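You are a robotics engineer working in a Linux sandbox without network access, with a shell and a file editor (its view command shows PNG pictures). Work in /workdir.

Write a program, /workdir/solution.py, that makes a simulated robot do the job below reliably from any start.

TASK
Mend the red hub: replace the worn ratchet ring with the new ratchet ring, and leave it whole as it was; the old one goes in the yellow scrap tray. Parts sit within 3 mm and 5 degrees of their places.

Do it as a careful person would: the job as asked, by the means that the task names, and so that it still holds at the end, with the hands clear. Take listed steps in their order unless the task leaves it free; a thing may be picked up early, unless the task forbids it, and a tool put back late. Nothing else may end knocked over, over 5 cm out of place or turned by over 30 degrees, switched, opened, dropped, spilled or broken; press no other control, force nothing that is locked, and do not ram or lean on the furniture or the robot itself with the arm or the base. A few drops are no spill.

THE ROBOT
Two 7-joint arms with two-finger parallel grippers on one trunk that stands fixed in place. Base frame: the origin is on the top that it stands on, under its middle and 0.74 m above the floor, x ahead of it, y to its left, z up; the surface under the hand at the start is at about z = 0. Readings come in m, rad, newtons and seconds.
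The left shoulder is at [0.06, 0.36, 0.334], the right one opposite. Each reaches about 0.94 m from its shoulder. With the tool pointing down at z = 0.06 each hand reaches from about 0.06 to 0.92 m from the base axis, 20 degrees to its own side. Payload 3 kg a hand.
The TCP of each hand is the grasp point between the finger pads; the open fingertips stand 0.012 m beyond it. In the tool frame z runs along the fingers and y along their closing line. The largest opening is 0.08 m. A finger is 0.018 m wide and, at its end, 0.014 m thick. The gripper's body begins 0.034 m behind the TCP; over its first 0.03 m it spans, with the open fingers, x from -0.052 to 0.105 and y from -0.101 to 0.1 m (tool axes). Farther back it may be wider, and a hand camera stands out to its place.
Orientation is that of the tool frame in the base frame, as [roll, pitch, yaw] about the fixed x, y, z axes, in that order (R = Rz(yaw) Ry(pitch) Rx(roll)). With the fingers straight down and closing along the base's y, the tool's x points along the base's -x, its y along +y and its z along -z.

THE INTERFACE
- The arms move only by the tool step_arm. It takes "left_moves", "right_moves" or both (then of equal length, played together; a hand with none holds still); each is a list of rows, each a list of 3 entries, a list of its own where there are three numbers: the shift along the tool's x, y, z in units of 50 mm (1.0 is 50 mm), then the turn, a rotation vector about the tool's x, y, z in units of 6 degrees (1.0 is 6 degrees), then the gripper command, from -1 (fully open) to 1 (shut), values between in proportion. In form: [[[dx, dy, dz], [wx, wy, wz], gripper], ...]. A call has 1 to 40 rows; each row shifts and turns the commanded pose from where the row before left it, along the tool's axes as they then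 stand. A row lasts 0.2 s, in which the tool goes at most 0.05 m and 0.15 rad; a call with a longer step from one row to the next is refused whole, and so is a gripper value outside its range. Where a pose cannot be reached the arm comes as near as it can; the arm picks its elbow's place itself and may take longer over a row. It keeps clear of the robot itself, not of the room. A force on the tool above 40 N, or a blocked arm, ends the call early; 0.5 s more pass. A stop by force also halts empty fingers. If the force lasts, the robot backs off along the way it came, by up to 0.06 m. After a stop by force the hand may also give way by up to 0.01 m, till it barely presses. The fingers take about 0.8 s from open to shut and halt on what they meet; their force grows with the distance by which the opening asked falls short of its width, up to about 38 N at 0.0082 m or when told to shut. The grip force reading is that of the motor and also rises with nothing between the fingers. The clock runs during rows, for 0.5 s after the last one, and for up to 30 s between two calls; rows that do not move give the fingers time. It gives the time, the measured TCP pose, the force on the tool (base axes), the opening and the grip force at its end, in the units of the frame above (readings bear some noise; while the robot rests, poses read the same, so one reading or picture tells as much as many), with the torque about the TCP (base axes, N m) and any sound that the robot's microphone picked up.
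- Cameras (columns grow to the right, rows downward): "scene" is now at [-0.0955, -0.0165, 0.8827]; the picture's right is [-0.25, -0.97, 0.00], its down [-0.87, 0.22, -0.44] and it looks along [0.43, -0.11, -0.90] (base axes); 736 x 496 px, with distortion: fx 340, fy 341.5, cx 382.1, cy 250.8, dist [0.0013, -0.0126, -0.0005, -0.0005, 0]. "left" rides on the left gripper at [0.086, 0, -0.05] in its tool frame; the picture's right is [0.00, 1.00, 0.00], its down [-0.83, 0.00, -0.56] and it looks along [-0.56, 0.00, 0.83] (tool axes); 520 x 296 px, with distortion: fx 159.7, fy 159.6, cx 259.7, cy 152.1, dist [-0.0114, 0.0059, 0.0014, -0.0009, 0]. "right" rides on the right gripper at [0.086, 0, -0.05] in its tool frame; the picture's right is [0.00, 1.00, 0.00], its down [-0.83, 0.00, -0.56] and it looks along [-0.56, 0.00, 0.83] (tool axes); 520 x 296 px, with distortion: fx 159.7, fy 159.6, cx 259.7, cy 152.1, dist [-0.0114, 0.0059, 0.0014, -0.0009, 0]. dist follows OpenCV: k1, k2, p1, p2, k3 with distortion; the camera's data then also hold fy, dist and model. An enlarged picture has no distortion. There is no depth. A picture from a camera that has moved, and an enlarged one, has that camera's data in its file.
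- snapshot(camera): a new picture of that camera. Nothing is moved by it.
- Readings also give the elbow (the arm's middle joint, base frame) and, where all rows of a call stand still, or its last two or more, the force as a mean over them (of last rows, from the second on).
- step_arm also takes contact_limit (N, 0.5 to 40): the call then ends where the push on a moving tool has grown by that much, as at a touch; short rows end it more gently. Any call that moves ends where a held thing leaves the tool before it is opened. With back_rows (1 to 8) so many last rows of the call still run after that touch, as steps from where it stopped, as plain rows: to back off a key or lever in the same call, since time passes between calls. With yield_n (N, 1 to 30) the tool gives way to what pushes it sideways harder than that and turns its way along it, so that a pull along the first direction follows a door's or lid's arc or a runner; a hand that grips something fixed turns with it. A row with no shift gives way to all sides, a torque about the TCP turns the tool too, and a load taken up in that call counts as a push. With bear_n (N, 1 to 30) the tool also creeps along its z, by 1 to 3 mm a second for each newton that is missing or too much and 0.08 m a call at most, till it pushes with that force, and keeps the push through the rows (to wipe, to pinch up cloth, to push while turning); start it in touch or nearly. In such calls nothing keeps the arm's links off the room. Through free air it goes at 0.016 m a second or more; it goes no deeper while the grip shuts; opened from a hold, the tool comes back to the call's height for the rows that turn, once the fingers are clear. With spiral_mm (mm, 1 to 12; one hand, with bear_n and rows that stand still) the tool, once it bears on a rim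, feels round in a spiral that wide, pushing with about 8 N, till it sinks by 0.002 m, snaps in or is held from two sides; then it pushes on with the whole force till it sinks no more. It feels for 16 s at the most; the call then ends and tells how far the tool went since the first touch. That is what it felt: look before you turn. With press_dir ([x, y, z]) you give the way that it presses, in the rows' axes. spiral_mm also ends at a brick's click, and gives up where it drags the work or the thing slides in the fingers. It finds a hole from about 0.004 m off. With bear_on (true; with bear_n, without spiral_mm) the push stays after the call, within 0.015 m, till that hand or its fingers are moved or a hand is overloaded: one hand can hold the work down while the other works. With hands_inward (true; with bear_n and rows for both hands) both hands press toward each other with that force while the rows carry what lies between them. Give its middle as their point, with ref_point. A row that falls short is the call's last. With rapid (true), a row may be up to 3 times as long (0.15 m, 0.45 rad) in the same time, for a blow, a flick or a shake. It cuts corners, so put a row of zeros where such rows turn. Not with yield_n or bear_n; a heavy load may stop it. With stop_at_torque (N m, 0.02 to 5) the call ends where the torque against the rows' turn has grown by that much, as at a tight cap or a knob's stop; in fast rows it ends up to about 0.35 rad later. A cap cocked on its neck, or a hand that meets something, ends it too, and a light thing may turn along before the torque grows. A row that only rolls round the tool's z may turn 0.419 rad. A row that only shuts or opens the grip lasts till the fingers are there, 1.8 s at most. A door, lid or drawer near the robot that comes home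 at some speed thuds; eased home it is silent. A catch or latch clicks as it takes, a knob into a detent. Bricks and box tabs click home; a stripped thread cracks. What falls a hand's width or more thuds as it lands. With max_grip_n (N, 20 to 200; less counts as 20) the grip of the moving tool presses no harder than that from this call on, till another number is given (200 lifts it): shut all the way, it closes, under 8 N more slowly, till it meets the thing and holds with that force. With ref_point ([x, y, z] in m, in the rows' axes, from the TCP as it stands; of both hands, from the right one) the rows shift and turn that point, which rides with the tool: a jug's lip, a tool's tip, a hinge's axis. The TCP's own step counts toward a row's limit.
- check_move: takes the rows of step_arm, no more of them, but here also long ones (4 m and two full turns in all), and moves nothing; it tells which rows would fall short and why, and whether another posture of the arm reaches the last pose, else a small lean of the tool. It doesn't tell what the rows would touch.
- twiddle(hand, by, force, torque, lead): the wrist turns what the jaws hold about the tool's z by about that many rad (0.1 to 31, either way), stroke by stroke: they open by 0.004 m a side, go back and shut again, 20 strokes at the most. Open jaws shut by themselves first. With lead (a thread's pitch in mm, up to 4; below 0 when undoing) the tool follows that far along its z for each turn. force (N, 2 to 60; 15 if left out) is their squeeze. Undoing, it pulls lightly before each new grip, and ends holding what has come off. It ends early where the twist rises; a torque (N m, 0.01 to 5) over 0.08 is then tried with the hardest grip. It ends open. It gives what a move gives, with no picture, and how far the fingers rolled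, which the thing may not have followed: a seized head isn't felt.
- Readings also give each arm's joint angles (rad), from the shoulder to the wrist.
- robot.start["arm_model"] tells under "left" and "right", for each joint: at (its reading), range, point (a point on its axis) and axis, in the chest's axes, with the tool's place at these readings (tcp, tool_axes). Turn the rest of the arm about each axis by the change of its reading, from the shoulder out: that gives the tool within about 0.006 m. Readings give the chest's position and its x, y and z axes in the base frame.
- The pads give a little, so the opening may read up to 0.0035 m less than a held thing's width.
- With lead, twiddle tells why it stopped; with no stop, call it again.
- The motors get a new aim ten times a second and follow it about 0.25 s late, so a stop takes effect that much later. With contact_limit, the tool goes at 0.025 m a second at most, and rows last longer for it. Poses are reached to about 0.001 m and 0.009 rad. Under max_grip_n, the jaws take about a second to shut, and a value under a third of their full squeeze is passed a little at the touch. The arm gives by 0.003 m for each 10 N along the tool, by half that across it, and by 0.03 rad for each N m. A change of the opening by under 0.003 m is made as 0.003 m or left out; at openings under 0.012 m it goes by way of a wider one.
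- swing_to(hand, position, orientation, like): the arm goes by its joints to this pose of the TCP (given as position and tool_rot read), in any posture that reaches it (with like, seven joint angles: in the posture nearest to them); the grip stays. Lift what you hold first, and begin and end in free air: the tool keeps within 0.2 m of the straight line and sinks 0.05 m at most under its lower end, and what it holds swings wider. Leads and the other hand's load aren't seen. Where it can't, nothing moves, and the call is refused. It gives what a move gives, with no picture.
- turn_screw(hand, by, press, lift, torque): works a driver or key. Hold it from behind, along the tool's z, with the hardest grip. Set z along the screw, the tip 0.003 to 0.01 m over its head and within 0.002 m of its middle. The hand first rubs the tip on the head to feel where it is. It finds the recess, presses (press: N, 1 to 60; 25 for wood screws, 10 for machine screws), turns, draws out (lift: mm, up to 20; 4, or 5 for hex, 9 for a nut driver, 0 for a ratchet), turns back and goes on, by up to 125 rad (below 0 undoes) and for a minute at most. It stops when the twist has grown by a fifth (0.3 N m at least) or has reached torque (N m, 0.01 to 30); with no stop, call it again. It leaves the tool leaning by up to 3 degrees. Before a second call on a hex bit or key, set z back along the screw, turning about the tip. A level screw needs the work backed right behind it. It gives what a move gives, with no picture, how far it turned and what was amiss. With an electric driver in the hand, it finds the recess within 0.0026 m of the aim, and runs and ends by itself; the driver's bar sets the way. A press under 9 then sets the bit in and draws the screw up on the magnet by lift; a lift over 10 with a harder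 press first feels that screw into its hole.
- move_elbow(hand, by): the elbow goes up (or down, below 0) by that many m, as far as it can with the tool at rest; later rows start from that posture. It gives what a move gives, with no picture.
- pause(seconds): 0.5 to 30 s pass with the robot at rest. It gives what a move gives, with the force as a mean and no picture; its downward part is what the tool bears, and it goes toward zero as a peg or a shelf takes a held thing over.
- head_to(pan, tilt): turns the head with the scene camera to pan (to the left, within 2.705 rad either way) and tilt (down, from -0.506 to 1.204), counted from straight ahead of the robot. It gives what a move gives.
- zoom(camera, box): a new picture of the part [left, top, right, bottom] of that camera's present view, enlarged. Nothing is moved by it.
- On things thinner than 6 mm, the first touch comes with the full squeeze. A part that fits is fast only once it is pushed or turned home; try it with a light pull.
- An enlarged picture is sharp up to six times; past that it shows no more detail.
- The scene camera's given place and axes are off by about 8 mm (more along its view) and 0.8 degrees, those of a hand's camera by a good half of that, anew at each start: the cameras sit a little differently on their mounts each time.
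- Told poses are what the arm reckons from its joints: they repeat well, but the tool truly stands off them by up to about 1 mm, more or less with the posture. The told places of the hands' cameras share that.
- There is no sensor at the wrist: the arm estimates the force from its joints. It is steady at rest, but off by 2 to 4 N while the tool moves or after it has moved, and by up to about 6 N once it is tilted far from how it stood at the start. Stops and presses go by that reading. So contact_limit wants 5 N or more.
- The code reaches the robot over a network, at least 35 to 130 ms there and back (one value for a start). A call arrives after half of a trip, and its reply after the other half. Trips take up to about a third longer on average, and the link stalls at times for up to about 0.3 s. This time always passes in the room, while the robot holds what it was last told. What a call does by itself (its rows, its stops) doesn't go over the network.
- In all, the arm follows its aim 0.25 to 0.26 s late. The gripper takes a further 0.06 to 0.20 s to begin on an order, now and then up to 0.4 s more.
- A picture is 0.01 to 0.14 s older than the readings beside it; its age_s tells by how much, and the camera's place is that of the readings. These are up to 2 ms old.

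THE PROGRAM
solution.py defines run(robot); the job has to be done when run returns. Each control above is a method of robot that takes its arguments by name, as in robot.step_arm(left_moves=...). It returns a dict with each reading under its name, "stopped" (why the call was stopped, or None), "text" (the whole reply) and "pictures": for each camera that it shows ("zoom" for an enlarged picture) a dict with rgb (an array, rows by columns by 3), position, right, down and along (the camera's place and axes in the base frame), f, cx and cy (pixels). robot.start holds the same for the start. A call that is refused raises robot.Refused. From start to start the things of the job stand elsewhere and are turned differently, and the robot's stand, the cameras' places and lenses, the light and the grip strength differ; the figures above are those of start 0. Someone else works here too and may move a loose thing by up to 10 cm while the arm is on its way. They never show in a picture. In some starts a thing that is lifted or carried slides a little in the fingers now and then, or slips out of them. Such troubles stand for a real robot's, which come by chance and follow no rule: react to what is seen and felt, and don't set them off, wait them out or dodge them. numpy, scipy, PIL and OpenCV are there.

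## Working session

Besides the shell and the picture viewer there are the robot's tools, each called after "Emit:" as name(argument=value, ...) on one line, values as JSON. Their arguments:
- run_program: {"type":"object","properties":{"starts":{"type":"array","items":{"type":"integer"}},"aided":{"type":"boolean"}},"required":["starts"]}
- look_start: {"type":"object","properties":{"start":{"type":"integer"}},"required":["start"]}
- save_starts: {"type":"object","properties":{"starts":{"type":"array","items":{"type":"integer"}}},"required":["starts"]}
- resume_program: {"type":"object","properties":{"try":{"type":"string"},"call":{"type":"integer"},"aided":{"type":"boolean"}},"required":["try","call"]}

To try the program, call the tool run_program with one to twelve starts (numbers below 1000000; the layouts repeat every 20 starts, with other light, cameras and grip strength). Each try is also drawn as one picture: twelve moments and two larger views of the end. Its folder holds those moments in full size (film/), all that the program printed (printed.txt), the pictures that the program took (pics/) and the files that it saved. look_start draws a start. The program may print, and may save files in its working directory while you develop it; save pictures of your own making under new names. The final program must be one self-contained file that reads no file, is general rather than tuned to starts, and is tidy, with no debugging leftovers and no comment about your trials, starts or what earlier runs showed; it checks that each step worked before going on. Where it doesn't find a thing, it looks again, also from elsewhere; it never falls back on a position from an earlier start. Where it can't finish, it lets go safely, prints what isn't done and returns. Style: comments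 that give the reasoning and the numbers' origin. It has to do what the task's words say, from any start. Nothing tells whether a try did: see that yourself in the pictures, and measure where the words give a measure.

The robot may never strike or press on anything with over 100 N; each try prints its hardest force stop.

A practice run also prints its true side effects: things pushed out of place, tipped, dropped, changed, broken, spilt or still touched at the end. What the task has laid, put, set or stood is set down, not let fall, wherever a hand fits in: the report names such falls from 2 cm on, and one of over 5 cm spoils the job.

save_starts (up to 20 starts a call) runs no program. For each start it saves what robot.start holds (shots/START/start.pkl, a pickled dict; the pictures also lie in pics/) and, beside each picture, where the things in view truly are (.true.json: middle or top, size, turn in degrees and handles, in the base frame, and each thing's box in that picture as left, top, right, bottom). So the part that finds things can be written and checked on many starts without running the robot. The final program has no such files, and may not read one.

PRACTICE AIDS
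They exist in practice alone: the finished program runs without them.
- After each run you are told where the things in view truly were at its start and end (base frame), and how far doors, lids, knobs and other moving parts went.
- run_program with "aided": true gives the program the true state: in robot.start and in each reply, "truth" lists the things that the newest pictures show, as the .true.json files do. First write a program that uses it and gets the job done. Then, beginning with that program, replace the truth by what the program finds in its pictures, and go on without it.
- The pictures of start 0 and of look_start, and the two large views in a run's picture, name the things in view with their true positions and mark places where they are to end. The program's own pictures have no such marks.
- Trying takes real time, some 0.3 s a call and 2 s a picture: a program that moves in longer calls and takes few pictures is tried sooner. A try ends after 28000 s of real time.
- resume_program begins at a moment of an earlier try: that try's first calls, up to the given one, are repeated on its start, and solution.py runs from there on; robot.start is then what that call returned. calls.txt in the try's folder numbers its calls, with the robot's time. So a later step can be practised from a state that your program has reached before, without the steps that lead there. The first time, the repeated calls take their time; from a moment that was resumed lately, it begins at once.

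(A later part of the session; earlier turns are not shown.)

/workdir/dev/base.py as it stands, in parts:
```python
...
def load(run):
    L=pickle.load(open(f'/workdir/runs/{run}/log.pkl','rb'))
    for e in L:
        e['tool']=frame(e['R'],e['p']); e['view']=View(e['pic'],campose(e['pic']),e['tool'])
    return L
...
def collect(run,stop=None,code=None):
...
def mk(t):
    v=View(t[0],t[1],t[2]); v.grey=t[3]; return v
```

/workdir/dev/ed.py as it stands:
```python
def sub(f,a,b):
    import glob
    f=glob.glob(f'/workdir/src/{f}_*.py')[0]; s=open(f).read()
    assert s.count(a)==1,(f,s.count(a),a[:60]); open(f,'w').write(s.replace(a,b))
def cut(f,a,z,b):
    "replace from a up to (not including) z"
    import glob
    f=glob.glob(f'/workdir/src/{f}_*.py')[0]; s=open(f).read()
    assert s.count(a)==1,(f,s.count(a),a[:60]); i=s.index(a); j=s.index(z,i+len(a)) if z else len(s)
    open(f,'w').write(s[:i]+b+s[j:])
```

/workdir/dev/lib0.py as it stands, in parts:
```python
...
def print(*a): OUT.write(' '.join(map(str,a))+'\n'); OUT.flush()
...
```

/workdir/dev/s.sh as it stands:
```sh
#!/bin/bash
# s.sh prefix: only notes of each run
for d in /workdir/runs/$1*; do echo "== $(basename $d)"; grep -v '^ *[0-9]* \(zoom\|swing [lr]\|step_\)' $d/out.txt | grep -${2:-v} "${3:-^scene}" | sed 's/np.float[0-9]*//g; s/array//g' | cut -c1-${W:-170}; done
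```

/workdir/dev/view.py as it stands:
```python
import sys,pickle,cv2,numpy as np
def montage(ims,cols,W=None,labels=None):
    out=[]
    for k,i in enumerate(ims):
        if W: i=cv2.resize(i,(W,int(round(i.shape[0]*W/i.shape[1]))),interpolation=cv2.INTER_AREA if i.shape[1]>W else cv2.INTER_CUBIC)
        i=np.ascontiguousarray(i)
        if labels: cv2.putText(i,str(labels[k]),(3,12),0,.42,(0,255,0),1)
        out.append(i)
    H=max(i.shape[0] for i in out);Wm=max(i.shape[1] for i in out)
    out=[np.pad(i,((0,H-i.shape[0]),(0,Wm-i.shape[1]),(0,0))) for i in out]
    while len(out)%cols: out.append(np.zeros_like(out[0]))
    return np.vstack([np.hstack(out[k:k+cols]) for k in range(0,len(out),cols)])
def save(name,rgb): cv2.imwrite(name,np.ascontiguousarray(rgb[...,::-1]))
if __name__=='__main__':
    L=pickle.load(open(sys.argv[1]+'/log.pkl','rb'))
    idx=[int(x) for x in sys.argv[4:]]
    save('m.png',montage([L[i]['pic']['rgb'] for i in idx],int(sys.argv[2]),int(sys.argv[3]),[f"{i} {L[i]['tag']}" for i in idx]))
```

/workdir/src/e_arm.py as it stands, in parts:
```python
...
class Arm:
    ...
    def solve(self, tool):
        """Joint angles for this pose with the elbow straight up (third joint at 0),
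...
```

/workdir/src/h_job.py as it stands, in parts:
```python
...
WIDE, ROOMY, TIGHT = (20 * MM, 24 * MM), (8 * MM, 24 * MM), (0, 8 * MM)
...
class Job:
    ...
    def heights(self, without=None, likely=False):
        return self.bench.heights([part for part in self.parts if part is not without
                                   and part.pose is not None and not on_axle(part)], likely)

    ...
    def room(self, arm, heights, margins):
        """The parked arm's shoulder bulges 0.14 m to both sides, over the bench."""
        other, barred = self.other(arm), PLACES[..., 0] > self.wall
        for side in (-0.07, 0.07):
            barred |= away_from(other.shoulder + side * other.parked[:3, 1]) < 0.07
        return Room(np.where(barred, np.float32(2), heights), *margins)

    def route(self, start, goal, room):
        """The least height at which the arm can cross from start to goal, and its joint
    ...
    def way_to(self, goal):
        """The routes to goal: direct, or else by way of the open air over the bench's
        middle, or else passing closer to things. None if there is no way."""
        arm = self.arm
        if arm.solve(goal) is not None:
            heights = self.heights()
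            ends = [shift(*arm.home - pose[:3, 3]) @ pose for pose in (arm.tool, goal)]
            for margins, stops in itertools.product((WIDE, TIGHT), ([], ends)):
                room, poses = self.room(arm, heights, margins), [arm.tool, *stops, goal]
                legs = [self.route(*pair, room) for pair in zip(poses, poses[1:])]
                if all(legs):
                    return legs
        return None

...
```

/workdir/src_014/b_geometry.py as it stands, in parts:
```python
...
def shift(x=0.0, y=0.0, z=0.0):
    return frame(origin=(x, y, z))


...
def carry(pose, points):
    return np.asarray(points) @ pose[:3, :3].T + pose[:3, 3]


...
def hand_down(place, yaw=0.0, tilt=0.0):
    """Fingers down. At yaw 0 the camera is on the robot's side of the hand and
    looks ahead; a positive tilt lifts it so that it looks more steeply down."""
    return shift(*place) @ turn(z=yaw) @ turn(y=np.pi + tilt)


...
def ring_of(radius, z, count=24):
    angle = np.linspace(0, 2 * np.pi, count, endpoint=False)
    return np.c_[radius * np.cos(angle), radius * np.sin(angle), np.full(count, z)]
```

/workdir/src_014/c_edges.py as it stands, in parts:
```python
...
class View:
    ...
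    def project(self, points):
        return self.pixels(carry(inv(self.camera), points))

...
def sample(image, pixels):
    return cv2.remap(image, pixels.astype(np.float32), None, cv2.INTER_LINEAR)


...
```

View /workdir/m.png

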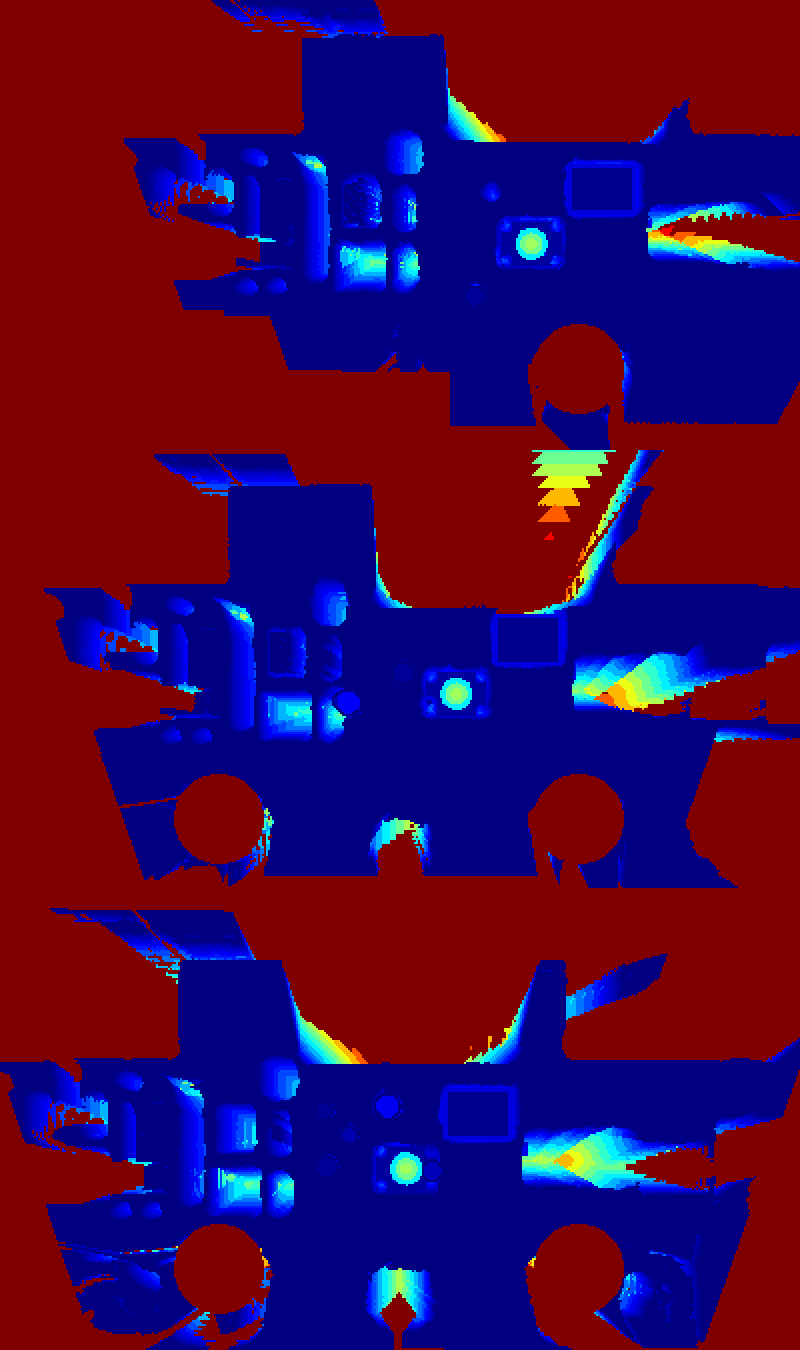

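```bash
cd /workdir && cat > /tmp/a.py <<'E'
import sys; sys.path.insert(0,'/workdir/dev')
from base import *
for run in ('016_start17','016_start12','016_start19'):
    rec,job,g=collect(run)
    arm=job.arm; h=job.heights(); room=job.room(arm,h,g['TIGHT'])
    goal=arm.parked
    ends = [shift(*arm.home - pose[:3, 3]) @ pose for pose in (arm.tool, goal)]
    poses=[arm.tool,*ends,goal]
    for p in poses: print(p[:3,3],arm.solve(p))
    for a,b in zip(poses,poses[1:]): print(job.route(a,b,room) is not None)
    print(arm.limits)
E
python3 /tmp/a.py | tail -52
```

```text
replay ends at 138 the left arm cannot get out of the way
[ 0.36 -0.34  0.41] [ 1.19  0.51  0.    1.24 -0.14  1.09 -2.69]
[0.33 0.12 0.42] [ 0.72 -0.84  0.    2.66  0.03  1.   -3.23]
[0.33 0.12 0.42] None
[0.09 0.78 0.48] [-1.5  -0.44  0.    2.14 -0.    1.44  0.  ]
True
False
False
[[-2.86  2.86]
 [-1.73  1.73]
 [-2.86  2.86]
 [ 0.1   3.04]
 [-2.86  2.86]
 [-0.58  3.12]
 [-3.65  2.08]]
replay ends at 386 the left arm cannot get out of the way
[ 0.24 -0.24  0.41] [1.19 0.27 0.   1.52 0.29 1.47 1.15]
[0.33 0.12 0.42] [ 0.62 -0.46  0.    2.28  0.18  1.57  0.6 ]
[0.33 0.12 0.42] None
[0.09 0.78 0.48] [-1.5  -0.44  0.    2.14  0.    1.44 -0.  ]
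True
False
False
[[-2.86  2.86]
 [-1.73  1.73]
 [-2.86  2.86]
 [ 0.1   3.04]
 [-2.86  2.86]
 [-0.58  3.12]
 [-3.65  2.08]]
replay ends at 401 the left arm cannot get out of the way
[ 0.25 -0.06  0.16] [ 1.13  0.28  0.    2.13  0.04  1.22 -3.08]
[0.33 0.12 0.42] [ 0.8  -0.31  0.    2.13 -0.12  1.78 -3.39]
[0.33 0.12 0.42] None
[0.09 0.78 0.48] [-1.5  -0.44  0.    2.14  0.    1.44 -0.  ]
True
False
False
[[-2.86  2.86]
 [-1.73  1.73]
 [-2.86  2.86]
 [ 0.1   3.04]
 [-2.86  2.86]
 [-0.58  3.12]
 [-3.65  2.08]]
```

```bash
cd /workdir && python3 - <<'E'
exec(open('dev/ed.py').read())
sub('h',"""            ends = [shift(*arm.home - pose[:3, 3]) @ pose for pose in (arm.tool, goal)]
            for margins, stops in itertools.product((WIDE, TIGHT), ([], ends)):
""","""            first, last = (shift(*arm.home - pose[:3, 3]) @ pose for pose in (arm.tool, goal))
            plumb = hand_down(arm.home)
            detours = [], [plumb], [first, last], [first, plumb], [plumb, last]
            for margins, stops in itertools.product((WIDE, TIGHT), detours):
""")
sub('h',"""                legs = [self.route(*pair, room) for pair in zip(poses, poses[1:])]
                if all(legs):
""","""                legs = list(itertools.takewhile(bool, map(self.route, poses, poses[1:], itertools.repeat(room))))
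                if len(legs) == len(poses) - 1:
""")
E
W=200 dev/s.sh 016_start18
```

```text
== 016_start18
survey hub 0.5561 [0.308 0.032]
whole hub 0.7176 [0.3101 0.0349 0.0002] [-4.1057  1.2274  3.7066 -0.9886  6.126  -7.8585] [ 0.1519  2.2677 -6.7888]
likely new ring [(([ 0.388, -0.608]), (0.6358842)), (([ 0.276, -0.612]), (0.6105685)), (([0.144, 0.152]), (0.569541)), (([ 0.384, -0.064]), (0.51884234)), (([ 0.312, -0.664]), (0.48544884)), (([ 0.396
ring [(([0.144, 0.152]), (0.8840463270007349)), (([0.224, 0.544]), (0.49772718855787246)), (([0.22 , 0.608]), (0.4862347042282696)), (([ 0.384, -0.652]), (0.4031148776204078))]
   identify 2 0.7576 0.05304 0.7613 0.6864
   shows new ring 0.7576 0.8577 [ 0.1423  0.1505 -0.0005] 0.05304
   seat end cap [0.0411 0.1708 0.1846]
   shows end cap 0.6987 0.9126 [0.3101 0.0351 0.1604] 0.3047
   grip end cap right [0.3101 0.0351 0.1752] [0. 0.]
   down end cap right [ 0.2681 -0.088   0.0149] [0. 0.]
## DROP end cap [ 0.2909 -0.028   0.2311]
## the part slipped out of the fingers
## looking for the end cap
   seat end cap [-1.1554 -1.9486 -0.7949]
   shows end cap 0.2279 0.4696 [0.3089 0.033  0.1594] 0.3573
   shows end cap 0.3502 0.3612 [0.309  0.0326 0.1586] 12.08
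likely end cap [(([0.444, 0.684]), (0.43390477)), (([0.24 , 0.624]), (0.4106274)), (([0.392, 0.688]), (0.40737736)), (([ 0.616, -0.696]), (0.40173358)), (([0.604, 0.76 ]), (0.390187)), (([0.44 , 0.624
   identify 2 0.3336 0.009368 0.3392 20.09
   shows end cap 0.3336 1 [0.442  0.6898 0.    ] 0.009368
   identify 2 0.771 0.02579 0.7648 1.994
   shows end cap 0.771 0.1998 [ 0.2249  0.6056 -0.0002] 0.02579
   identify 2 0.1981 0.01125 0.3261 95.81
   shows end cap 0.3261 0.4382 [0.3863 0.6638 0.0204] 95.81
   identify 1 0.1962 0.02361 0.6078 91.73
   shows end cap 0.6078 1 [ 0.6327 -0.7198  0.0157] 91.73
   seat freehub body [ 0.0343  0.0302 -0.1402]
   shows freehub body 0.747 0.6635 [0.3101 0.035  0.12  ] 0.07121
   grip freehub body right [0.3101 0.035  0.1442] [0. 0.]
   down freehub body right [ 0.2836 -0.0922  0.0238] [0. 0.]
## the part slipped out of the fingers
## looking for the freehub body
   seat freehub body [-0.3793  0.0142 -0.2643]
   shows freehub body 0.1026 0.04422 [0.3097 0.0349 0.1199] 0.1123
   shows freehub body 0.1811 0.05665 [0.3036 0.0346 0.1207] 24.46
likely freehub body [(([ 0.168, -0.116]), (0.66173446)), (([0.496, 0.696]), (0.4116711)), (([0.432, 0.64 ]), (0.3951715)), (([0.392, 0.64 ]), (0.3051548)), (([0.42 , 0.576]), (0.292181)), (([0.296, 0.
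   identify 2 0.1626 0.1232 0.501 92.72
   shows freehub body 0.501 0.758 [ 0.1502 -0.1098  0.0191] 92.72
   seat spring [-0.9043 -0.0272 -0.0838]
   shows spring 0.78 0.8491 [0.3092 0.0349 0.1291] 0.2383
   grip spring right [0.3092 0.0349 0.1425] [0. 0.]
   down spring right [ 0.2679 -0.088   0.0131] [0. 0.]
## DROP spring [ 0.2907 -0.0282  0.23  ]
## the part slipped out of the fingers
## looking for the spring
   seat spring [-0.3639 -1.8561  0.0642]
   shows spring 0.344 0.1406 [0.3097 0.0331 0.1292] 0.1993
   shows spring 0.4571 0.09831 [0.3127 0.0373 0.1282] 14.17
likely spring [(([ 0.196, -0.128]), (0.4531692)), (([ 0.616, -0.7  ]), (0.44096693)), (([ 0.3  , -0.176]), (0.33109498)), (([0.576, 0.78 ]), (0.31840578)), (([ 0.172, -0.092]), (0.31623313)), (([0.46 
   identify 2 0.2015 0.01779 0.3821 87.93
   shows spring 0.3821 0.2048 [ 0.1787 -0.1132  0.0217] 87.93
   identify 1 0.2129 0.007391 0.5967 69.75
   shows spring 0.5967 1 [ 0.6082 -0.6886  0.0195] 69.75
   seat worn ring [-0.8288 -0.03    0.1386]
   shows worn ring 0.5701 0.8238 [0.3093 0.0349 0.1203] 0.3701
   grip worn ring right [0.3093 0.0349 0.1347] [0. 0.]
   down worn ring right [ 0.4209 -0.108   0.0205] [0. 0.]
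## DROP worn ring [ 0.421  -0.1075  0.2485]
## the part slipped out of the fingers
## looking for the worn ring
   seat worn ring [-0.5027  0.2932 -1.0761]
   shows worn ring 0.4536 0.1815 [0.3096 0.0352 0.1191] 0.2234
   shows worn ring 0.5432 0.1253 [0.3099 0.0351 0.1203] 15.07
likely worn ring [(([ 0.368, -0.332]), (0.17454605)), (([ 0.632, -0.032]), (0.17087394)), (([ 0.64 , -0.512]), (0.17019604)), (([ 0.42 , -0.112]), (0.1561472)), (([ 0.292, -0.38 ]), (0.1525779)), (([ 
   identify 2 0.1172 0.0142 0.379 87.95
   shows worn ring 0.379 0.4128 [ 0.35   -0.3438  0.0176] 87.95
   identify 1 0.1963 0.02663 0.57 71.53
   shows worn ring 0.57 0.1809 [ 0.6111 -0.042   0.0139] 71.53
   identify 1 0.1535 0.02266 0.4861 70.69
   shows worn ring 0.4861 0 [ 0.6178 -0.4954  0.0135] 70.69
   identify 2 0.4552 0.01257 0.6985 1.495
   shows worn ring 0.6985 0.5412 [ 0.4212 -0.1075  0.0036] 1.495
   in tray 1
axle 0.7388 [ 0.3104  0.0349 -0.    ] [ 0.2875 -0.0036 -0.184 ]
   grip new ring right [0.1425 0.1503 0.0165] [30. 30.]
   shows new ring 0.7246 0.6602 [ 0.1428  0.15   -0.0004] 0.02419
## DROP new ring [0.1962 0.1303 0.2133]
## the part slipped out of the fingers
## looking for the new ring
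   seat new ring [-0.9123 -0.0392 -1.0022]
   shows new ring 0.4729 0 [0.3095 0.0349 0.119 ] 0.09628
   shows new ring 0.5551 0 [0.3096 0.0373 0.1185] 28.09
likely new ring [(([0.428, 0.244]), (0.47585136)), (([ 0.384, -0.608]), (0.3806923)), (([ 0.332, -0.608]), (0.28248605)), (([ 0.452, -0.06 ]), (0.28083605)), (([ 0.3  , -0.232]), (0.26087648)), (([ 0.
   identify 2 0.1418 0.01826 0.5257 90.38
   shows new ring 0.5257 0.8651 [0.4286 0.2339 0.0152] 90.38
   grip new ring right [0.4233 0.2467 0.0231] [ 15.     -33.3809]
   shows new ring 0.4407 0.8421 [0.4291 0.2337 0.0152] 90.31
   down new ring right [0.2955 0.1638 0.0257] [-33.3809   0.    ]
   free 96 1
   in hand [-1.8327  0.2975  1.4394] [-0.1276 -0.0842  0.5005]
   shows new ring 0.31 0.7816 [0.2964 0.1635 0.054 ] 42.05
   shows new ring 0.6809 0.8809 [ 0.3004  0.1643 -0.0008] 0.0241
   grip new ring right [0.3004 0.1643 0.0137] [0.0241 0.    ]
   shows new ring 0.6911 0.9961 [ 0.3008  0.1647 -0.0007] 0.06814
   in hand [ 0.5884 -0.0329 -1.1292] [ 0.0485 -0.0587 -0.0001]
   shows new ring 0.5363 0.9362 [0.3101 0.0353 0.1988] 0.05789
   thread new ring [-0.2281 -0.4434 -1.0041]
   seat new ring [-0.9521 -0.2771  0.0885]
   shows new ring 0.5252 0.6176 [0.3094 0.0347 0.1201] 0.2014
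   grip spring right [ 0.6108 -0.689   0.0236] [ 15. -15.]
   grip spring right [ 0.6105 -0.6896  0.0235] [45. 45.]
   grip spring right [ 0.6099 -0.6896  0.0242] [ 28. -28.]
   grip spring right [ 0.6103 -0.6893  0.0235] [45. 45.]
   grip spring right [ 0.6098 -0.6896  0.0241] [30. 30.]
   grip spring right [ 0.6107 -0.6888  0.0236] [ 15. -15.]
   grip spring right [ 0.611  -0.6888  0.0238] [ 28. -28.]
   grip spring right [ 0.6115 -0.6886  0.0237] [0. 0.]
## Not done: the spring lies where no hand can grip it.
## cpu 57.21 calls 682
```

```bash
cd /workdir && ls runs/016_start18 runs/016_start18/film; cat runs/016_start18/printed.txt | tail -20
```

```text
runs/016_start18:
calls.txt
film
film.png
log.pkl
out.txt
pics
printed.txt
solution.py

runs/016_start18/film:
00_0s.png
01_37s.png
02_71s.png
03_108s.png
04_158s.png
05_218s.png
06_308s.png
07_426s.png
08_593s.png
09_694s.png
10_825s.png
11_941s.png
the part slipped out of the fingers
looking for the end cap
the part slipped out of the fingers
looking for the freehub body
the part slipped out of the fingers
looking for the spring
the part slipped out of the fingers
looking for the worn ring
the part slipped out of the fingers
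looking for the new ring
Not done: the spring lies where no hand can grip it.
```

```bash
cd /workdir && grep -l "left the tool" runs/*/out.txt runs/*/calls.txt 2>/dev/null; for f in $(grep -l "left the tool" runs/*/out.txt); do echo == $f; grep -B4 -A1 "left the tool" $f | grep -v zoom | cut -c1-200; done; ls runs | wc -l
```

```text
runs/007_start2/out.txt
runs/013_start2/out.txt
runs/014_start5/out.txt
runs/015_start5/out.txt
runs/016_start12/out.txt
runs/016_start18/out.txt
== runs/007_start2/out.txt
pull t47.0 r [0.3105 0.0347 0.1616] e[ 0.3 -0.3 -0.4] r[ 1. -8. -1.] F[1.8, -0.3, -0.5] op 0.0342 37.0 
go t48.2 r [0.3092 0.0352 0.2203] e[-0.8  0.2  0.3] r[ 2. -7. -0.] F[1.7, -0.1, 0.1] op 0.0342 37.0 
EVENT hand body off [ 0.  1. 18.] tilt 0 op 0.0342
go t49.9 r [0.1948 0.1316 0.2195] e[-0.3  0.2 -0.5] r[-1. -3.  2.] F[2.2, -1.0, 1.0] op 0.0342 37.4 
go t51.0 r [0.1957 0.1317 0.1558] e[  0.6   0.3 105.8] r[-4.  4. -0.] F[0.8, -0.3, 0.3] op 0.0 28.7 stopped in row 2 (right hand): the held thing left the tool; the commanded pose is now the measured 
    >> ['heard: thud']
== runs/013_start2/out.txt
  227 step_ r 279.9 [0.4349, 0.1276, 0.0141] [0.7, 0.3, 0.3] 0.029 [0.9, 0.72, 0.02] 
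  228 step_ r 281.9 [0.4346, 0.1276, 0.0277] [0.9, -0.2, 0.2] 0.029 [0.9, 0.69, 0.02] 
  229 step_ r 283 [0.4344, 0.1272, 0.0395] [1.0, -0.4, -0.3] 0.029 [0.89, 0.66, 0.02] 
  230 step_ r 285.1 [0.4342, 0.1276, 0.213] [0.9, 0.3, -0.5] 0.029 [0.88, 0.33, 0.04] 
  231 swing r 286.8 [0.3717, 0.0857, 0.2177] [1.7, 0.9, 1.2] 0 [0.9, 0.14, 0.06] stopped (right hand): the held thing left the tool; the commanded pose heard: thud
## the part slipped out of the fingers
== runs/014_start5/out.txt
  141 step_ r 164.6 [0.2595, 0.0843, 0.1478] [0.2, 1.9, -0.3] 0.0473 [1.09, 0.14, 0.06] 
  142 step_ r 165.8 [0.2607, 0.0842, 0.1433] [0.6, 0.0, 0.6] 0.0473 [1.08, 0.15, 0.06] 
  143 step_ r 167.5 [0.2607, 0.0842, 0.1433] [0.9, 0.0, 0.7] 0.0347 [1.08, 0.15, 0.06] 
  144 step_ r 169.7 [0.2605, 0.0839, 0.1565] [-0.1, 0.2, -0.1] 0.0347 [1.08, 0.11, 0.06] 
  145 step_ r 171.5 [0.2612, 0.0842, 0.1889] [1.2, 0.2, 0.0] 0.0003 [1.08, 0.04, 0.07] stopped in row 7 (right hand): the held thing left the tool; the comma
## the part slipped out of the fingers
--
  756 step_ l 1076 [0.3678, 0.2518, 0.026] [-0.2, -2.7, 2.4] 0.042 [0.39, 0.26, 0.02] 
  757 step_ l 1077 [0.3681, 0.2516, 0.0178] [1.1, -0.1, 0.5] 0.042 [0.37, 0.3, 0.05] 
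  758 step_ l 1078 [0.3679, 0.2515, 0.0138] [3.7, -0.2, 0.8] 0.042 [0.36, 0.32, 0.06] 
  759 step_ l 1080 [0.368, 0.2516, 0.0138] [3.7, -0.3, 0.6] 0.029 [0.36, 0.32, 0.06] 
  760 step_ l 1081 [0.3677, 0.2521, 0.0276] [2.5, -0.3, -1.3] 0 [0.4, 0.26, 0.02] stopped in row 7 (left hand): the held thing left the tool; the comman
## the part slipped out of the fingers
== runs/015_start5/out.txt
  103 step_ r 112.3 [0.2605, 0.0841, 0.2057] [0.6, 2.0, 0.2] 0.0213 [1.0, 0.01, 0.15] 
   down end cap right [ 0.24   -0.0442  0.0146] [0. 0.]
  104 step_ r 114 [0.2605, 0.0838, 0.2249] [0.3, 1.1, 0.5] 0.0213 [1.0, -0.03, 0.15] 
  105 swing r 115.8 [0.2534, 0.0193, 0.2312] [1.3, 0.4, 1.8] 0.0213 [1.09, -0.22, 0.0] 
  106 swing r 117.9 [0.2402, -0.0444, 0.2258] [-0.1, 0.4, 1.8] 0 [1.03, -0.4, 0.02] stopped (right hand): the held thing left the tool; the commanded pose heard: thud
## the part slipped out of the fingers
== runs/016_start12/out.txt
  155 step_ l 167.7 [0.3093, -0.1146, 0.1484] [0.9, -1.2, -0.2] 0.0466 [1.06, 0.25, 0.03] 
  156 step_ l 169 [0.3093, -0.1147, 0.1443] [0.7, -1.8, -1.3] 0.0466 [1.06, 0.26, 0.03] 
  157 step_ l 170.3 [0.3095, -0.1152, 0.1441] [1.4, -1.2, 0.5] 0.0343 [1.06, 0.26, 0.03] 
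  158 step_ l 172.5 [0.3094, -0.1149, 0.1578] [-0.5, -1.1, -0.9] 0.0343 [1.05, 0.23, 0.03] 
  159 step_ l 174.3 [0.309, -0.1149, 0.1888] [0.6, 0.8, 0.1] 0 [1.05, 0.17, 0.04] stopped in row 7 (left hand): the held thing left the tool; the comman
## the part slipped out of the fingers
== runs/016_start18/out.txt
  230 step_ r 282 [0.3096, 0.0348, 0.1577] [-0.2, 1.9, -1.8] 0.0343 [0.95, 0.06, 0.06] 
  231 step_ r 285 [0.3096, 0.0346, 0.2144] [-0.9, 3.2, -2.1] 0.0347 [0.94, -0.06, 0.07] 
   down freehub body right [ 0.2836 -0.0922  0.0238] [0. 0.]
  232 step_ r 286.6 [0.3096, 0.0346, 0.2345] [0.5, 2.1, -1.6] 0.0347 [0.94, -0.1, 0.07] 
  233 swing r 288.3 [0.3003, -0.0311, 0.2397] [-0.4, 1.5, 0.5] 0 [0.92, -0.29, 0.02] stopped (right hand): the held thing left the tool; the commanded pose heard: thud, thud
## the part slipped out of the fingers
41
```

```bash
cd /workdir && grep -v '^ *[0-9]* zoom$' runs/016_start18/out.txt | grep -B8 -A3 "^## the part slipped" | sed -n 14,28p | cut -c1-220; cat shots/18/pics/*scene*.true.json 2>/dev/null | python3 -c "
import json,sys
d=json.load(sys.stdin)
for t in (d if isinstance(d,list) else d.get('things',d)): print(t)
" | cut -c1-220
```

```text
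  227 step_ r 277.2 [0.3106, 0.0347, 0.148] [-0.7, 1.7, -0.9] 0.0476 [0.95, 0.09, 0.06] 
  228 step_ r 278.2 [0.3098, 0.0349, 0.144] [0.2, 1.5, -0.7] 0.0476 [0.95, 0.1, 0.06] 
  229 step_ r 279.8 [0.3097, 0.035, 0.144] [0.3, 1.4, -0.6] 0.0343 [0.95, 0.1, 0.06] 
  230 step_ r 282 [0.3096, 0.0348, 0.1577] [-0.2, 1.9, -1.8] 0.0343 [0.95, 0.06, 0.06] 
  231 step_ r 285 [0.3096, 0.0346, 0.2144] [-0.9, 3.2, -2.1] 0.0347 [0.94, -0.06, 0.07] 
   down freehub body right [ 0.2836 -0.0922  0.0238] [0. 0.]
  232 step_ r 286.6 [0.3096, 0.0346, 0.2345] [0.5, 2.1, -1.6] 0.0347 [0.94, -0.1, 0.07] 
  233 swing r 288.3 [0.3003, -0.0311, 0.2397] [-0.4, 1.5, 0.5] 0 [0.92, -0.29, 0.02] stopped (right hand): the held thing left the tool; the commanded pose heard: thud, thud
## the part slipped out of the fingers
  235 step_ r 293.3 [0.3002, -0.031, 0.2396] [-0.4, 1.5, 0.5] 0.0476 [0.92, -0.29, 0.02] 
  236 step_ r 295.1 [0.2995, -0.0313, 0.2848] [-1.2, 3.7, -2.0] 0.0476 [0.92, -0.37, 0.02] 
## looking for the freehub body
--
  305 step_ r 379.4 [0.3085, 0.0353, 0.2037] [-1.9, 2.7, -0.4] 0.0246 [0.96, -0.04, 0.06] 
   down spring right [ 0.2679 -0.088   0.0131] [0. 0.]
{'name': 'new ratchet ring', 'centre': [0.142, 0.15, 0.005], 'size': [0.03, 0.03, 0.009], 'yaw': 126.0, 'tilt': 0, 'foot_top_z': [0.0, 0.009], 'box': [315, 292, 328, 305]}
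{'name': 'black freehub body', 'centre': [0.31, 0.035, 0.14], 'size': [0.04, 0.04, 0.04], 'yaw': -90.0, 'tilt': 0, 'foot_top_z': [0.12, 0.16], 'box': [358, 201, 375, 222]}
{'name': 'axle end cap', 'centre': [0.31, 0.035, 0.168], 'size': [0.022, 0.022, 0.016], 'yaw': -90.0, 'tilt': 0, 'foot_top_z': [0.16, 0.176], 'box': [360, 198, 371, 210]}
{'name': 'scrap', 'top': [0.42, -0.11, 0.004], 'size': [0.124, 0.094], 'yaw': -90.0}
{'name': 'hub service leaflet', 'centre': [0.604, -0.002, 0.133], 'size': [0.42, 0.193, 0.265], 'yaw': -94.0, 'tilt': 0, 'foot_top_z': [0.0, 0.265], 'box': [294, 51, 471, 176]}
{'name': 'twenty-one-tooth sprocket', 'centre': [0.332, -0.275, 0.054], 'size': [0.088, 0.086, 0.002], 'yaw': 180.0, 'tilt': 90, 'foot_top_z': [0.008, 0.1], 'box': [485, 200, 496, 236]}
{'name': 'seventeen-tooth sprocket', 'centre': [0.331, -0.235, 0.046], 'size': [0.072, 0.07, 0.002], 'yaw': 180.0, 'tilt': 90, 'foot_top_z': [0.009, 0.083], 'box': [471, 205, 478, 234]}
{'name': 'sprocket cluster', 'centre': [0.33, -0.356, 0.072], 'size': [0.124, 0.122, 0.01], 'yaw': 90.0, 'tilt': 91, 'foot_top_z': [0.01, 0.134], 'box': [514, 189, 536, 240]}
{'name': 'yellow scrap tray', 'centre': [0.42, -0.11, 0.015], 'size': [0.13, 0.1, 0.03], 'yaw': -90.0, 'tilt': 0, 'foot_top_z': [0.0, 0.03], 'box': [398, 178, 447, 216]}
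{'name': 'bike computer', 'centre': [0.49, 0.29, 0.009], 'size': [0.046, 0.068, 0.018], 'yaw': -90.0, 'tilt': 0, 'foot_top_z': [0.0, 0.018], 'box': [268, 167, 288, 191]}
{'name': 'fifteen-tooth sprocket', 'centre': [0.33, -0.314, 0.042], 'size': [0.063, 0.063, 0.004], 'yaw': -90.0, 'tilt': 89, 'foot_top_z': [0.01, 0.074], 'box': [501, 208, 510, 233]}
{'name': 'nineteen-tooth sprocket', 'centre': [0.332, -0.395, 0.05], 'size': [0.08, 0.078, 0.002], 'yaw': 180.0, 'tilt': 90, 'foot_top_z': [0.008, 0.091], 'box': [533, 202, 544, 234]}
{'name': 'sprocket holder', 'centre': [0.33, -0.315, 0.019], 'size': [0.21, 0.1, 0.038], 'yaw': -90.0, 'tilt': 0, 'foot_top_z': [0.0, 0.038], 'box': [458, 209, 543, 246]}
{'name': 'grey arm pad', 'centre': [0.39, 0.377, 0.011], 'size': [0.054, 0.088, 0.021], 'yaw': -90.0, 'tilt': 0, 'foot_top_z': [0.0, 0.021], 'box': [229, 195, 256, 226]}
{'name': 'cassette leaflet', 'centre': [0.634, -0.505, 0.133], 'size': [0.42, 0.193, 0.265], 'yaw': -90.0, 'tilt': 0, 'foot_top_z': [0.0, 0.265], 'box': [475, 41, 676, 164]}
{'name': 'short silver riser', 'centre': [0.38, 0.29, 0.005], 'size': [0.028, 0.084, 0.01], 'yaw': -90.0, 'tilt': 0, 'foot_top_z': [0.0, 0.01], 'box': [268, 200, 281, 229]}
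```

```bash
cd /workdir && cat dev/z.py; grep -n -B14 "shows new ring 0.5257" runs/016_start18/out.txt | grep zoom; grep -n -B1 "shows new ring\|shows freehub body 0.501" runs/016_start18/out.txt | grep zoom;  grep -n -B14 "shows freehub body 0.501" runs/016_start18/out.txt | grep zoom; grep -n -B14 "shows worn ring 0.6985" runs/016_start18/out.txt | grep zoom
```

```text
import sys
exec(open('dev/base.py').read())
Z=zooms(sys.argv[1]); ids=[int(a) for a in sys.argv[2:]]
ims=[]
for i in ids:
    im=(255*(Z[i]['rgb']/255.)**.8).astype('uint8').copy(); cv2.putText(im,str(i),(4,16),0,.55,(255,0,255),2); ims.append(im)
cols=3 if len(ims)>4 else 2
h,w=max(i.shape[0] for i in ims),max(i.shape[1] for i in ims)
M=np.zeros((h*((len(ims)+cols-1)//cols),w*min(cols,len(ims)),3),'uint8')
for n,im in enumerate(ims): M[n//cols*h:n//cols*h+im.shape[0],n%cols*w:n%cols*w+im.shape[1]]=im
cv2.imwrite('m.png',M[...,::-1])
609-  562 zoom
615-  569 zoom
541-  499 zoom
566-  520 zoom
624-  577 zoom
653-  602 zoom
665-  614 zoom
300-  282 zoom
306-  288 zoom
520-  480 zoom
525-  485 zoom
```

```bash
cd /workdir && python3 dev/z.py 016_start18 499 562 569 577 602 614 282 288 485
```

```text
(no output)
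```

View /workdir/m.png

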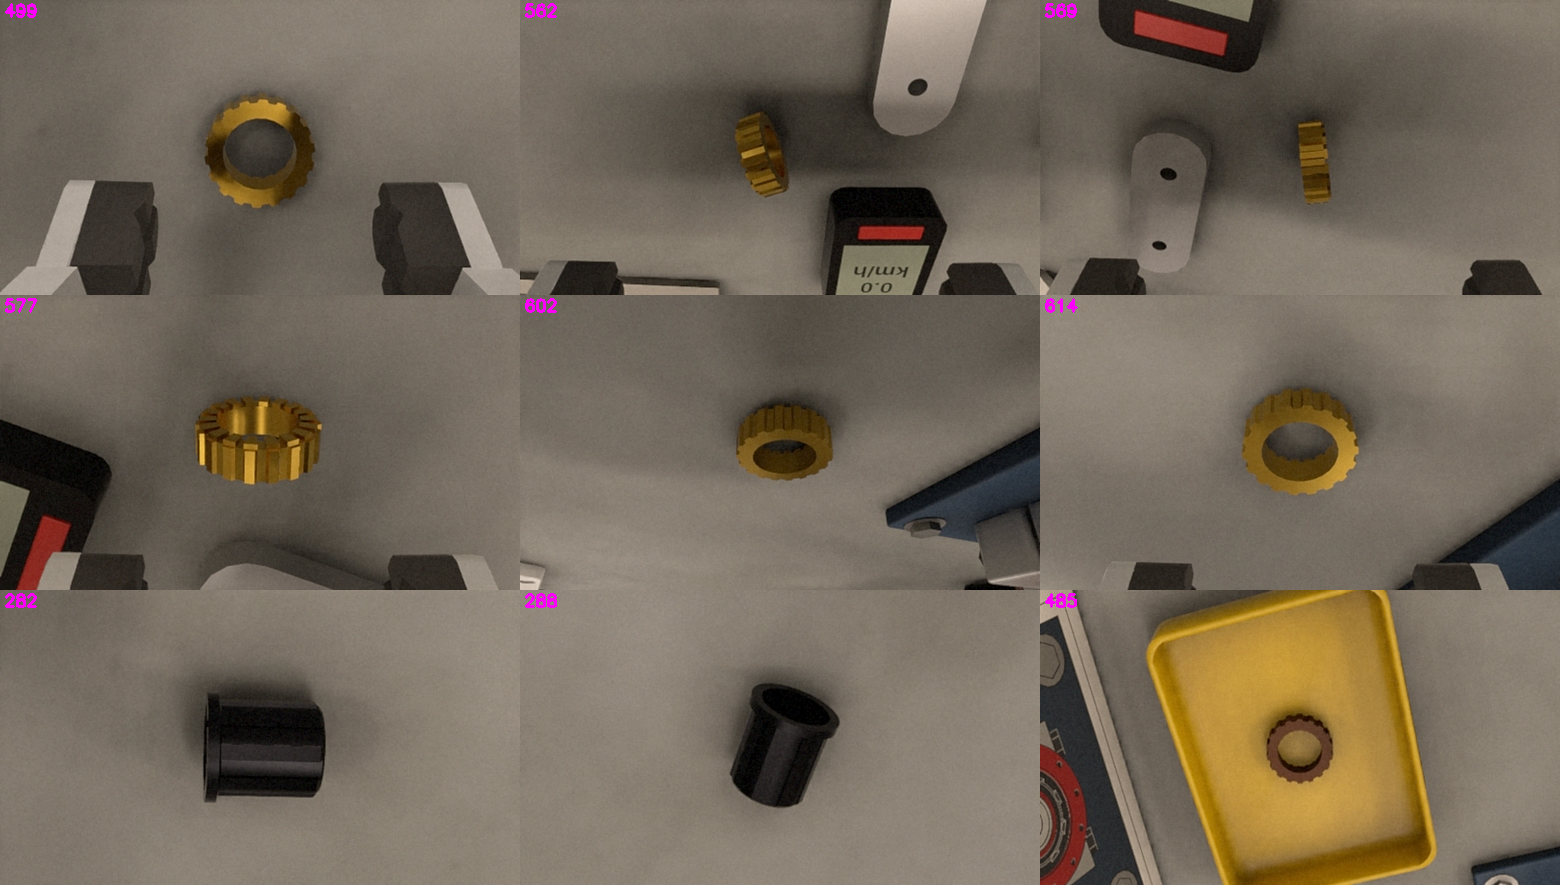

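```bash
cd /workdir && cat > /tmp/a.py <<'E'
import sys; sys.path.insert(0,'/workdir/dev')
from base import *
rows=[]
for run in ('016_start18','013_start2','014_start5','014_start7'):
    try: rec,job,g=collect(run)
    except Exception as e: print(run,e); continue
    for e in rec:
        if e['name']=='new ring' and e['ok']:
            for t in e['views']:
                v=mk(t); pose=e['pose']; eye=carry(inv(pose),v.camera[:3,3]); top=eye[2]>.0045
                c=carry(pose,ring_of(.0122,.0088 if top else 0,144)); val=sample(v.smooth[...,:2].mean(2),v.project(c)[None])[0]
                sp=abs(np.fft.rfft(np.log(val)))/144
                print(run,e['i'],e['by'],'steep %.2f'%(abs(eye[2])/norm(eye)),'px/mm %.1f'%(v.focal/norm(eye)/1000),(sp[14:24]*1000).round().astype(int),'| %.1f'%(norm(sp[16:21])*1000))
E
python3 /tmp/a.py
```

```text
replay ends at 675 the spring lies where no hand can grip it
016_start18 90 identify steep 0.82 px/mm 2.5 [0 0 0 1 0 0 0 1 0 0] | 0.9
016_start18 90 identify steep 0.81 px/mm 2.5 [0 0 0 0 0 0 0 0 0 0] | 0.7
016_start18 499 check steep 0.95 px/mm 3.3 [3 2 2 4 2 1 3 1 3 1] | 5.4
016_start18 569 identify steep 0.28 px/mm 2.7 [5 3 5 3 2 2 1 4 1 4] | 6.1
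016_start18 569 identify steep 0.00 px/mm 2.7 [36 26 11  7  6  4  7  4  5  6] | 16.6
016_start18 577 check steep 0.42 px/mm 4.2 [ 5 14 10 34 36 16  9 13  1  2] | 53.4
016_start18 594 measure_in_hand steep 0.59 px/mm 6.2 [ 6 10 13 37 52  9 27 13  2  4] | 71.2
016_start18 602 check steep 0.58 px/mm 3.0 [0 0 1 1 1 2 0 1 1 1] | 2.7
016_start18 614 check steep 0.79 px/mm 3.6 [1 1 1 1 1 1 1 1 0 0] | 1.6
016_start18 625 measure_in_hand steep 0.59 px/mm 6.2 [0 1 0 1 1 0 1 1 0 1] | 1.5
016_start18 634 check_axle steep 0.87 px/mm 2.6 [1 1 1 1 0 1 1 1 1 2] | 1.9
013_start2 91 identify steep 0.82 px/mm 2.6 [0 0 0 1 0 1 0 0 0 0] | 1.2
013_start2 91 identify steep 0.87 px/mm 2.6 [0 0 0 0 0 0 0 0 0 0] | 0.3
013_start2 222 check steep 0.78 px/mm 3.6 [1 1 0 0 0 1 1 1 1 0] | 1.0
013_start2 285 identify steep 0.87 px/mm 2.6 [0 0 0 0 0 0 0 0 0 0] | 0.6
013_start2 285 identify steep 0.92 px/mm 2.4 [0 0 0 0 0 0 0 0 0 0] | 0.2
013_start2 313 check steep 0.78 px/mm 3.6 [0 0 0 0 0 0 0 0 0 0] | 0.5
013_start2 327 measure_in_hand steep 0.58 px/mm 6.0 [0 1 0 0 0 0 0 0 0 0] | 0.6
013_start2 334 check steep 0.77 px/mm 3.6 [0 0 0 0 0 0 0 0 0 0] | 0.4
013_start2 353 check steep 0.78 px/mm 3.6 [1 0 0 1 1 0 0 0 1 0] | 1.1
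013_start2 364 measure_in_hand steep 0.56 px/mm 6.0 [0 0 0 1 0 0 1 0 0 0] | 1.0
013_start2 374 check_axle steep 0.88 px/mm 2.6 [1 1 1 1 1 0 0 0 0 1] | 1.5
replay ends at 763 the new ring did not get to the hub
014_start5 99 identify steep 0.94 px/mm 2.5 [1 0 1 1 2 0 0 1 0 1] | 2.1
014_start5 254 check steep 0.88 px/mm 3.2 [1 1 0 1 0 1 0 0 0 1] | 1.0
014_start5 319 identify steep 0.82 px/mm 2.6 [1 0 0 0 0 0 0 0 0 0] | 0.3
014_start5 319 identify steep 0.82 px/mm 2.6 [0 0 0 0 0 0 0 0 0 0] | 0.2
014_start5 354 check steep 0.96 px/mm 3.3 [1 0 1 0 0 0 0 0 0 0] | 0.9
014_start5 370 measure_in_hand steep 0.93 px/mm 5.1 [2 6 2 4 4 3 1 3 1 1] | 6.1
014_start5 377 check steep 0.97 px/mm 2.7 [2 1 0 1 1 1 0 0 0 0] | 1.5
014_start5 399 check steep 0.97 px/mm 3.3 [2 1 1 0 0 0 0 0 0 0] | 1.0
014_start5 413 measure_in_hand steep 0.94 px/mm 5.1 [3 6 5 2 5 4 2 3 2 2] | 8.8
014_start5 420 check steep 0.97 px/mm 2.7 [1 0 0 0 1 1 0 0 0 0] | 1.3
014_start5 427 check steep 0.97 px/mm 3.3 [1 0 0 0 0 0 0 1 0 1] | 0.7
014_start5 440 measure_in_hand steep 0.93 px/mm 5.1 [1 5 3 5 7 3 2 1 1 3] | 9.7
014_start5 447 check steep 0.97 px/mm 2.7 [1 0 1 1 1 1 1 1 1 0] | 1.5
014_start5 467 check steep 0.65 px/mm 3.8 [0 1 0 0 0 0 0 0 0 0] | 0.5
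014_start5 481 measure_in_hand steep 0.40 px/mm 7.3 [0 0 1 0 0 0 0 0 0 0] | 0.9
014_start5 488 check steep 0.66 px/mm 3.0 [0 0 0 1 1 1 0 0 0 0] | 1.3
014_start5 495 check steep 0.77 px/mm 3.6 [1 0 0 0 1 1 0 0 0 0] | 1.1
014_start5 512 measure_in_hand steep 0.60 px/mm 6.2 [0 1 1 2 1 0 0 1 1 1] | 2.5
014_start5 519 check steep 0.78 px/mm 3.6 [0 1 0 0 0 0 0 0 0 0] | 0.7
014_start5 550 check steep 0.77 px/mm 3.6 [0 0 1 1 0 0 0 0 0 0] | 1.1
014_start5 563 measure_in_hand steep 0.59 px/mm 6.2 [2 1 2 1 1 1 0 1 2 1] | 2.5
014_start5 570 check steep 0.77 px/mm 3.6 [1 0 0 1 0 0 0 0 0 0] | 0.8
014_start5 601 check steep 0.77 px/mm 3.6 [1 0 0 0 0 1 0 0 0 0] | 1.0
014_start5 614 measure_in_hand steep 0.62 px/mm 6.2 [1 0 2 1 3 1 2 0 0 0] | 4.2
014_start5 622 check steep 0.79 px/mm 3.6 [0 0 0 0 0 0 0 0 0 0] | 0.7
014_start5 653 check steep 0.77 px/mm 3.6 [1 1 1 0 0 0 0 0 0 0] | 0.9
014_start5 666 measure_in_hand steep 0.59 px/mm 6.2 [1 0 0 2 1 1 2 2 2 3] | 2.9
014_start5 672 check steep 0.77 px/mm 3.6 [0 1 0 1 0 0 0 0 1 0] | 0.9
014_start5 703 check steep 0.77 px/mm 3.6 [1 0 0 0 1 0 0 0 0 0] | 1.0
014_start5 716 measure_in_hand steep 0.60 px/mm 6.2 [3 2 1 2 3 1 2 1 2 2] | 4.2
014_start5 723 check steep 0.77 px/mm 3.6 [0 1 0 0 0 0 0 0 0 0] | 0.7
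014_start5 754 check steep 0.77 px/mm 3.6 [1 0 0 1 1 0 0 1 0 0] | 1.0
014_start7 86 identify steep 0.85 px/mm 2.6 [0 0 0 0 0 0 0 0 0 0] | 0.4
014_start7 86 identify steep 0.85 px/mm 2.6 [0 0 0 0 0 0 0 0 0 0] | 0.3
014_start7 234 check steep 0.78 px/mm 3.6 [0 0 0 0 1 1 1 1 0 0] | 1.4
014_start7 250 measure_in_hand steep 0.57 px/mm 6.0 [1 1 0 0 0 0 0 0 1 0] | 0.7
014_start7 257 check steep 0.78 px/mm 3.6 [0 0 0 1 0 1 0 0 0 0] | 1.1
014_start7 276 check steep 0.78 px/mm 3.6 [0 0 0 0 0 0 0 0 0 0] | 0.7
014_start7 287 measure_in_hand steep 0.59 px/mm 6.2 [0 1 0 0 0 0 0 0 0 0] | 0.3
014_start7 296 check_axle steep 0.86 px/mm 2.6 [1 0 0 1 1 1 1 0 0 0] | 1.6
```

```bash
cd /workdir && cat > /tmp/a.py <<'E'
import sys; sys.path.insert(0,'/workdir/dev')
from base import *
rec,job,g=collect('016_start19',382)
p=job.worn; print(p.pose[:3,3],job.bench.hub[:3,3])
h=job.heights(without=p,likely=True); c=g['cell_of'](p.pose[:3,3])
np.set_printoptions(linewidth=250)
print((h[c[0]-14:c[0]+15,c[1]-14:c[1]+24][::-1,::-1]*1000).round().astype(int)[::2,::1][:,::2])
E
python3 /tmp/a.py; grep -B22 "shows worn ring 0.7513" runs/016_start19/out.txt | grep zoom
```

```text
replay ends at 382 end
[ 0.26 -0.07  0.01] [ 0.26 -0.01  0.  ]
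[[ 21  27  33  40   0   0   0   0   0   0   0   0   6   0   0   0  15   0  15]
 [ 15  15  15  15  15  15  15  15  10  10  15  15  15   0   0   0   0   0   0]
 [ 21  10  10  10  10  10  10  10  10  10  21  21  21  10   0   0   0   0   0]
 [ 15  10  15 120 120 120 120  10  10  10  27  27  29  21   0   0   0   0   0]
 [ 10  10 120 120 161 161 120 120 120  10  10  10  10  27   0   0   0   0   0]
 [ 10  10 120 161 161 161 161 161 120  10   0   0   0   0   0   0   0   0   0]
 [ 10 120 120 161 177 177 177 161 120   0   0   0   0   0   0   0   0   0   0]
 [ 10 120 120 161 177 177 177 161 120   0   0   0   0   0   0   0   0   0   0]
 [ 10  10 120 161 161 161 161 161 120   0   0   0   0   0   0   0   0   0   0]
 [ 10  10 120 120 161 161 161 120 120  10   0   0   0   0   0   0   0   0   0]
 [ 21  10  10 120 120 120 120  10  10  10  29  29  29   0   0   0   0   0   0]
 [ 21  10  10  10  10  10  10  10  10  10  27  29  29   0   0   0   0   0   0]
 [ 10  10  10  10  10  15  10  10  15  15  15  15  15   0   0   0   0   0   0]
 [  0   0   0   0   0   0   0   0   0   0   0   0   0   0   0   0   0   0   0]
 [  0   0   0   0   0   0   0   0   0   0   0   0   0   0   0   0   0   0   0]]
  360 zoom
  364 zoom
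  365 zoom
  366 zoom
  367 zoom
  373 zoom
  381 zoom
```

```bash
cd /workdir && python3 dev/z.py 016_start19 373 381
```

```text
(no output)
```

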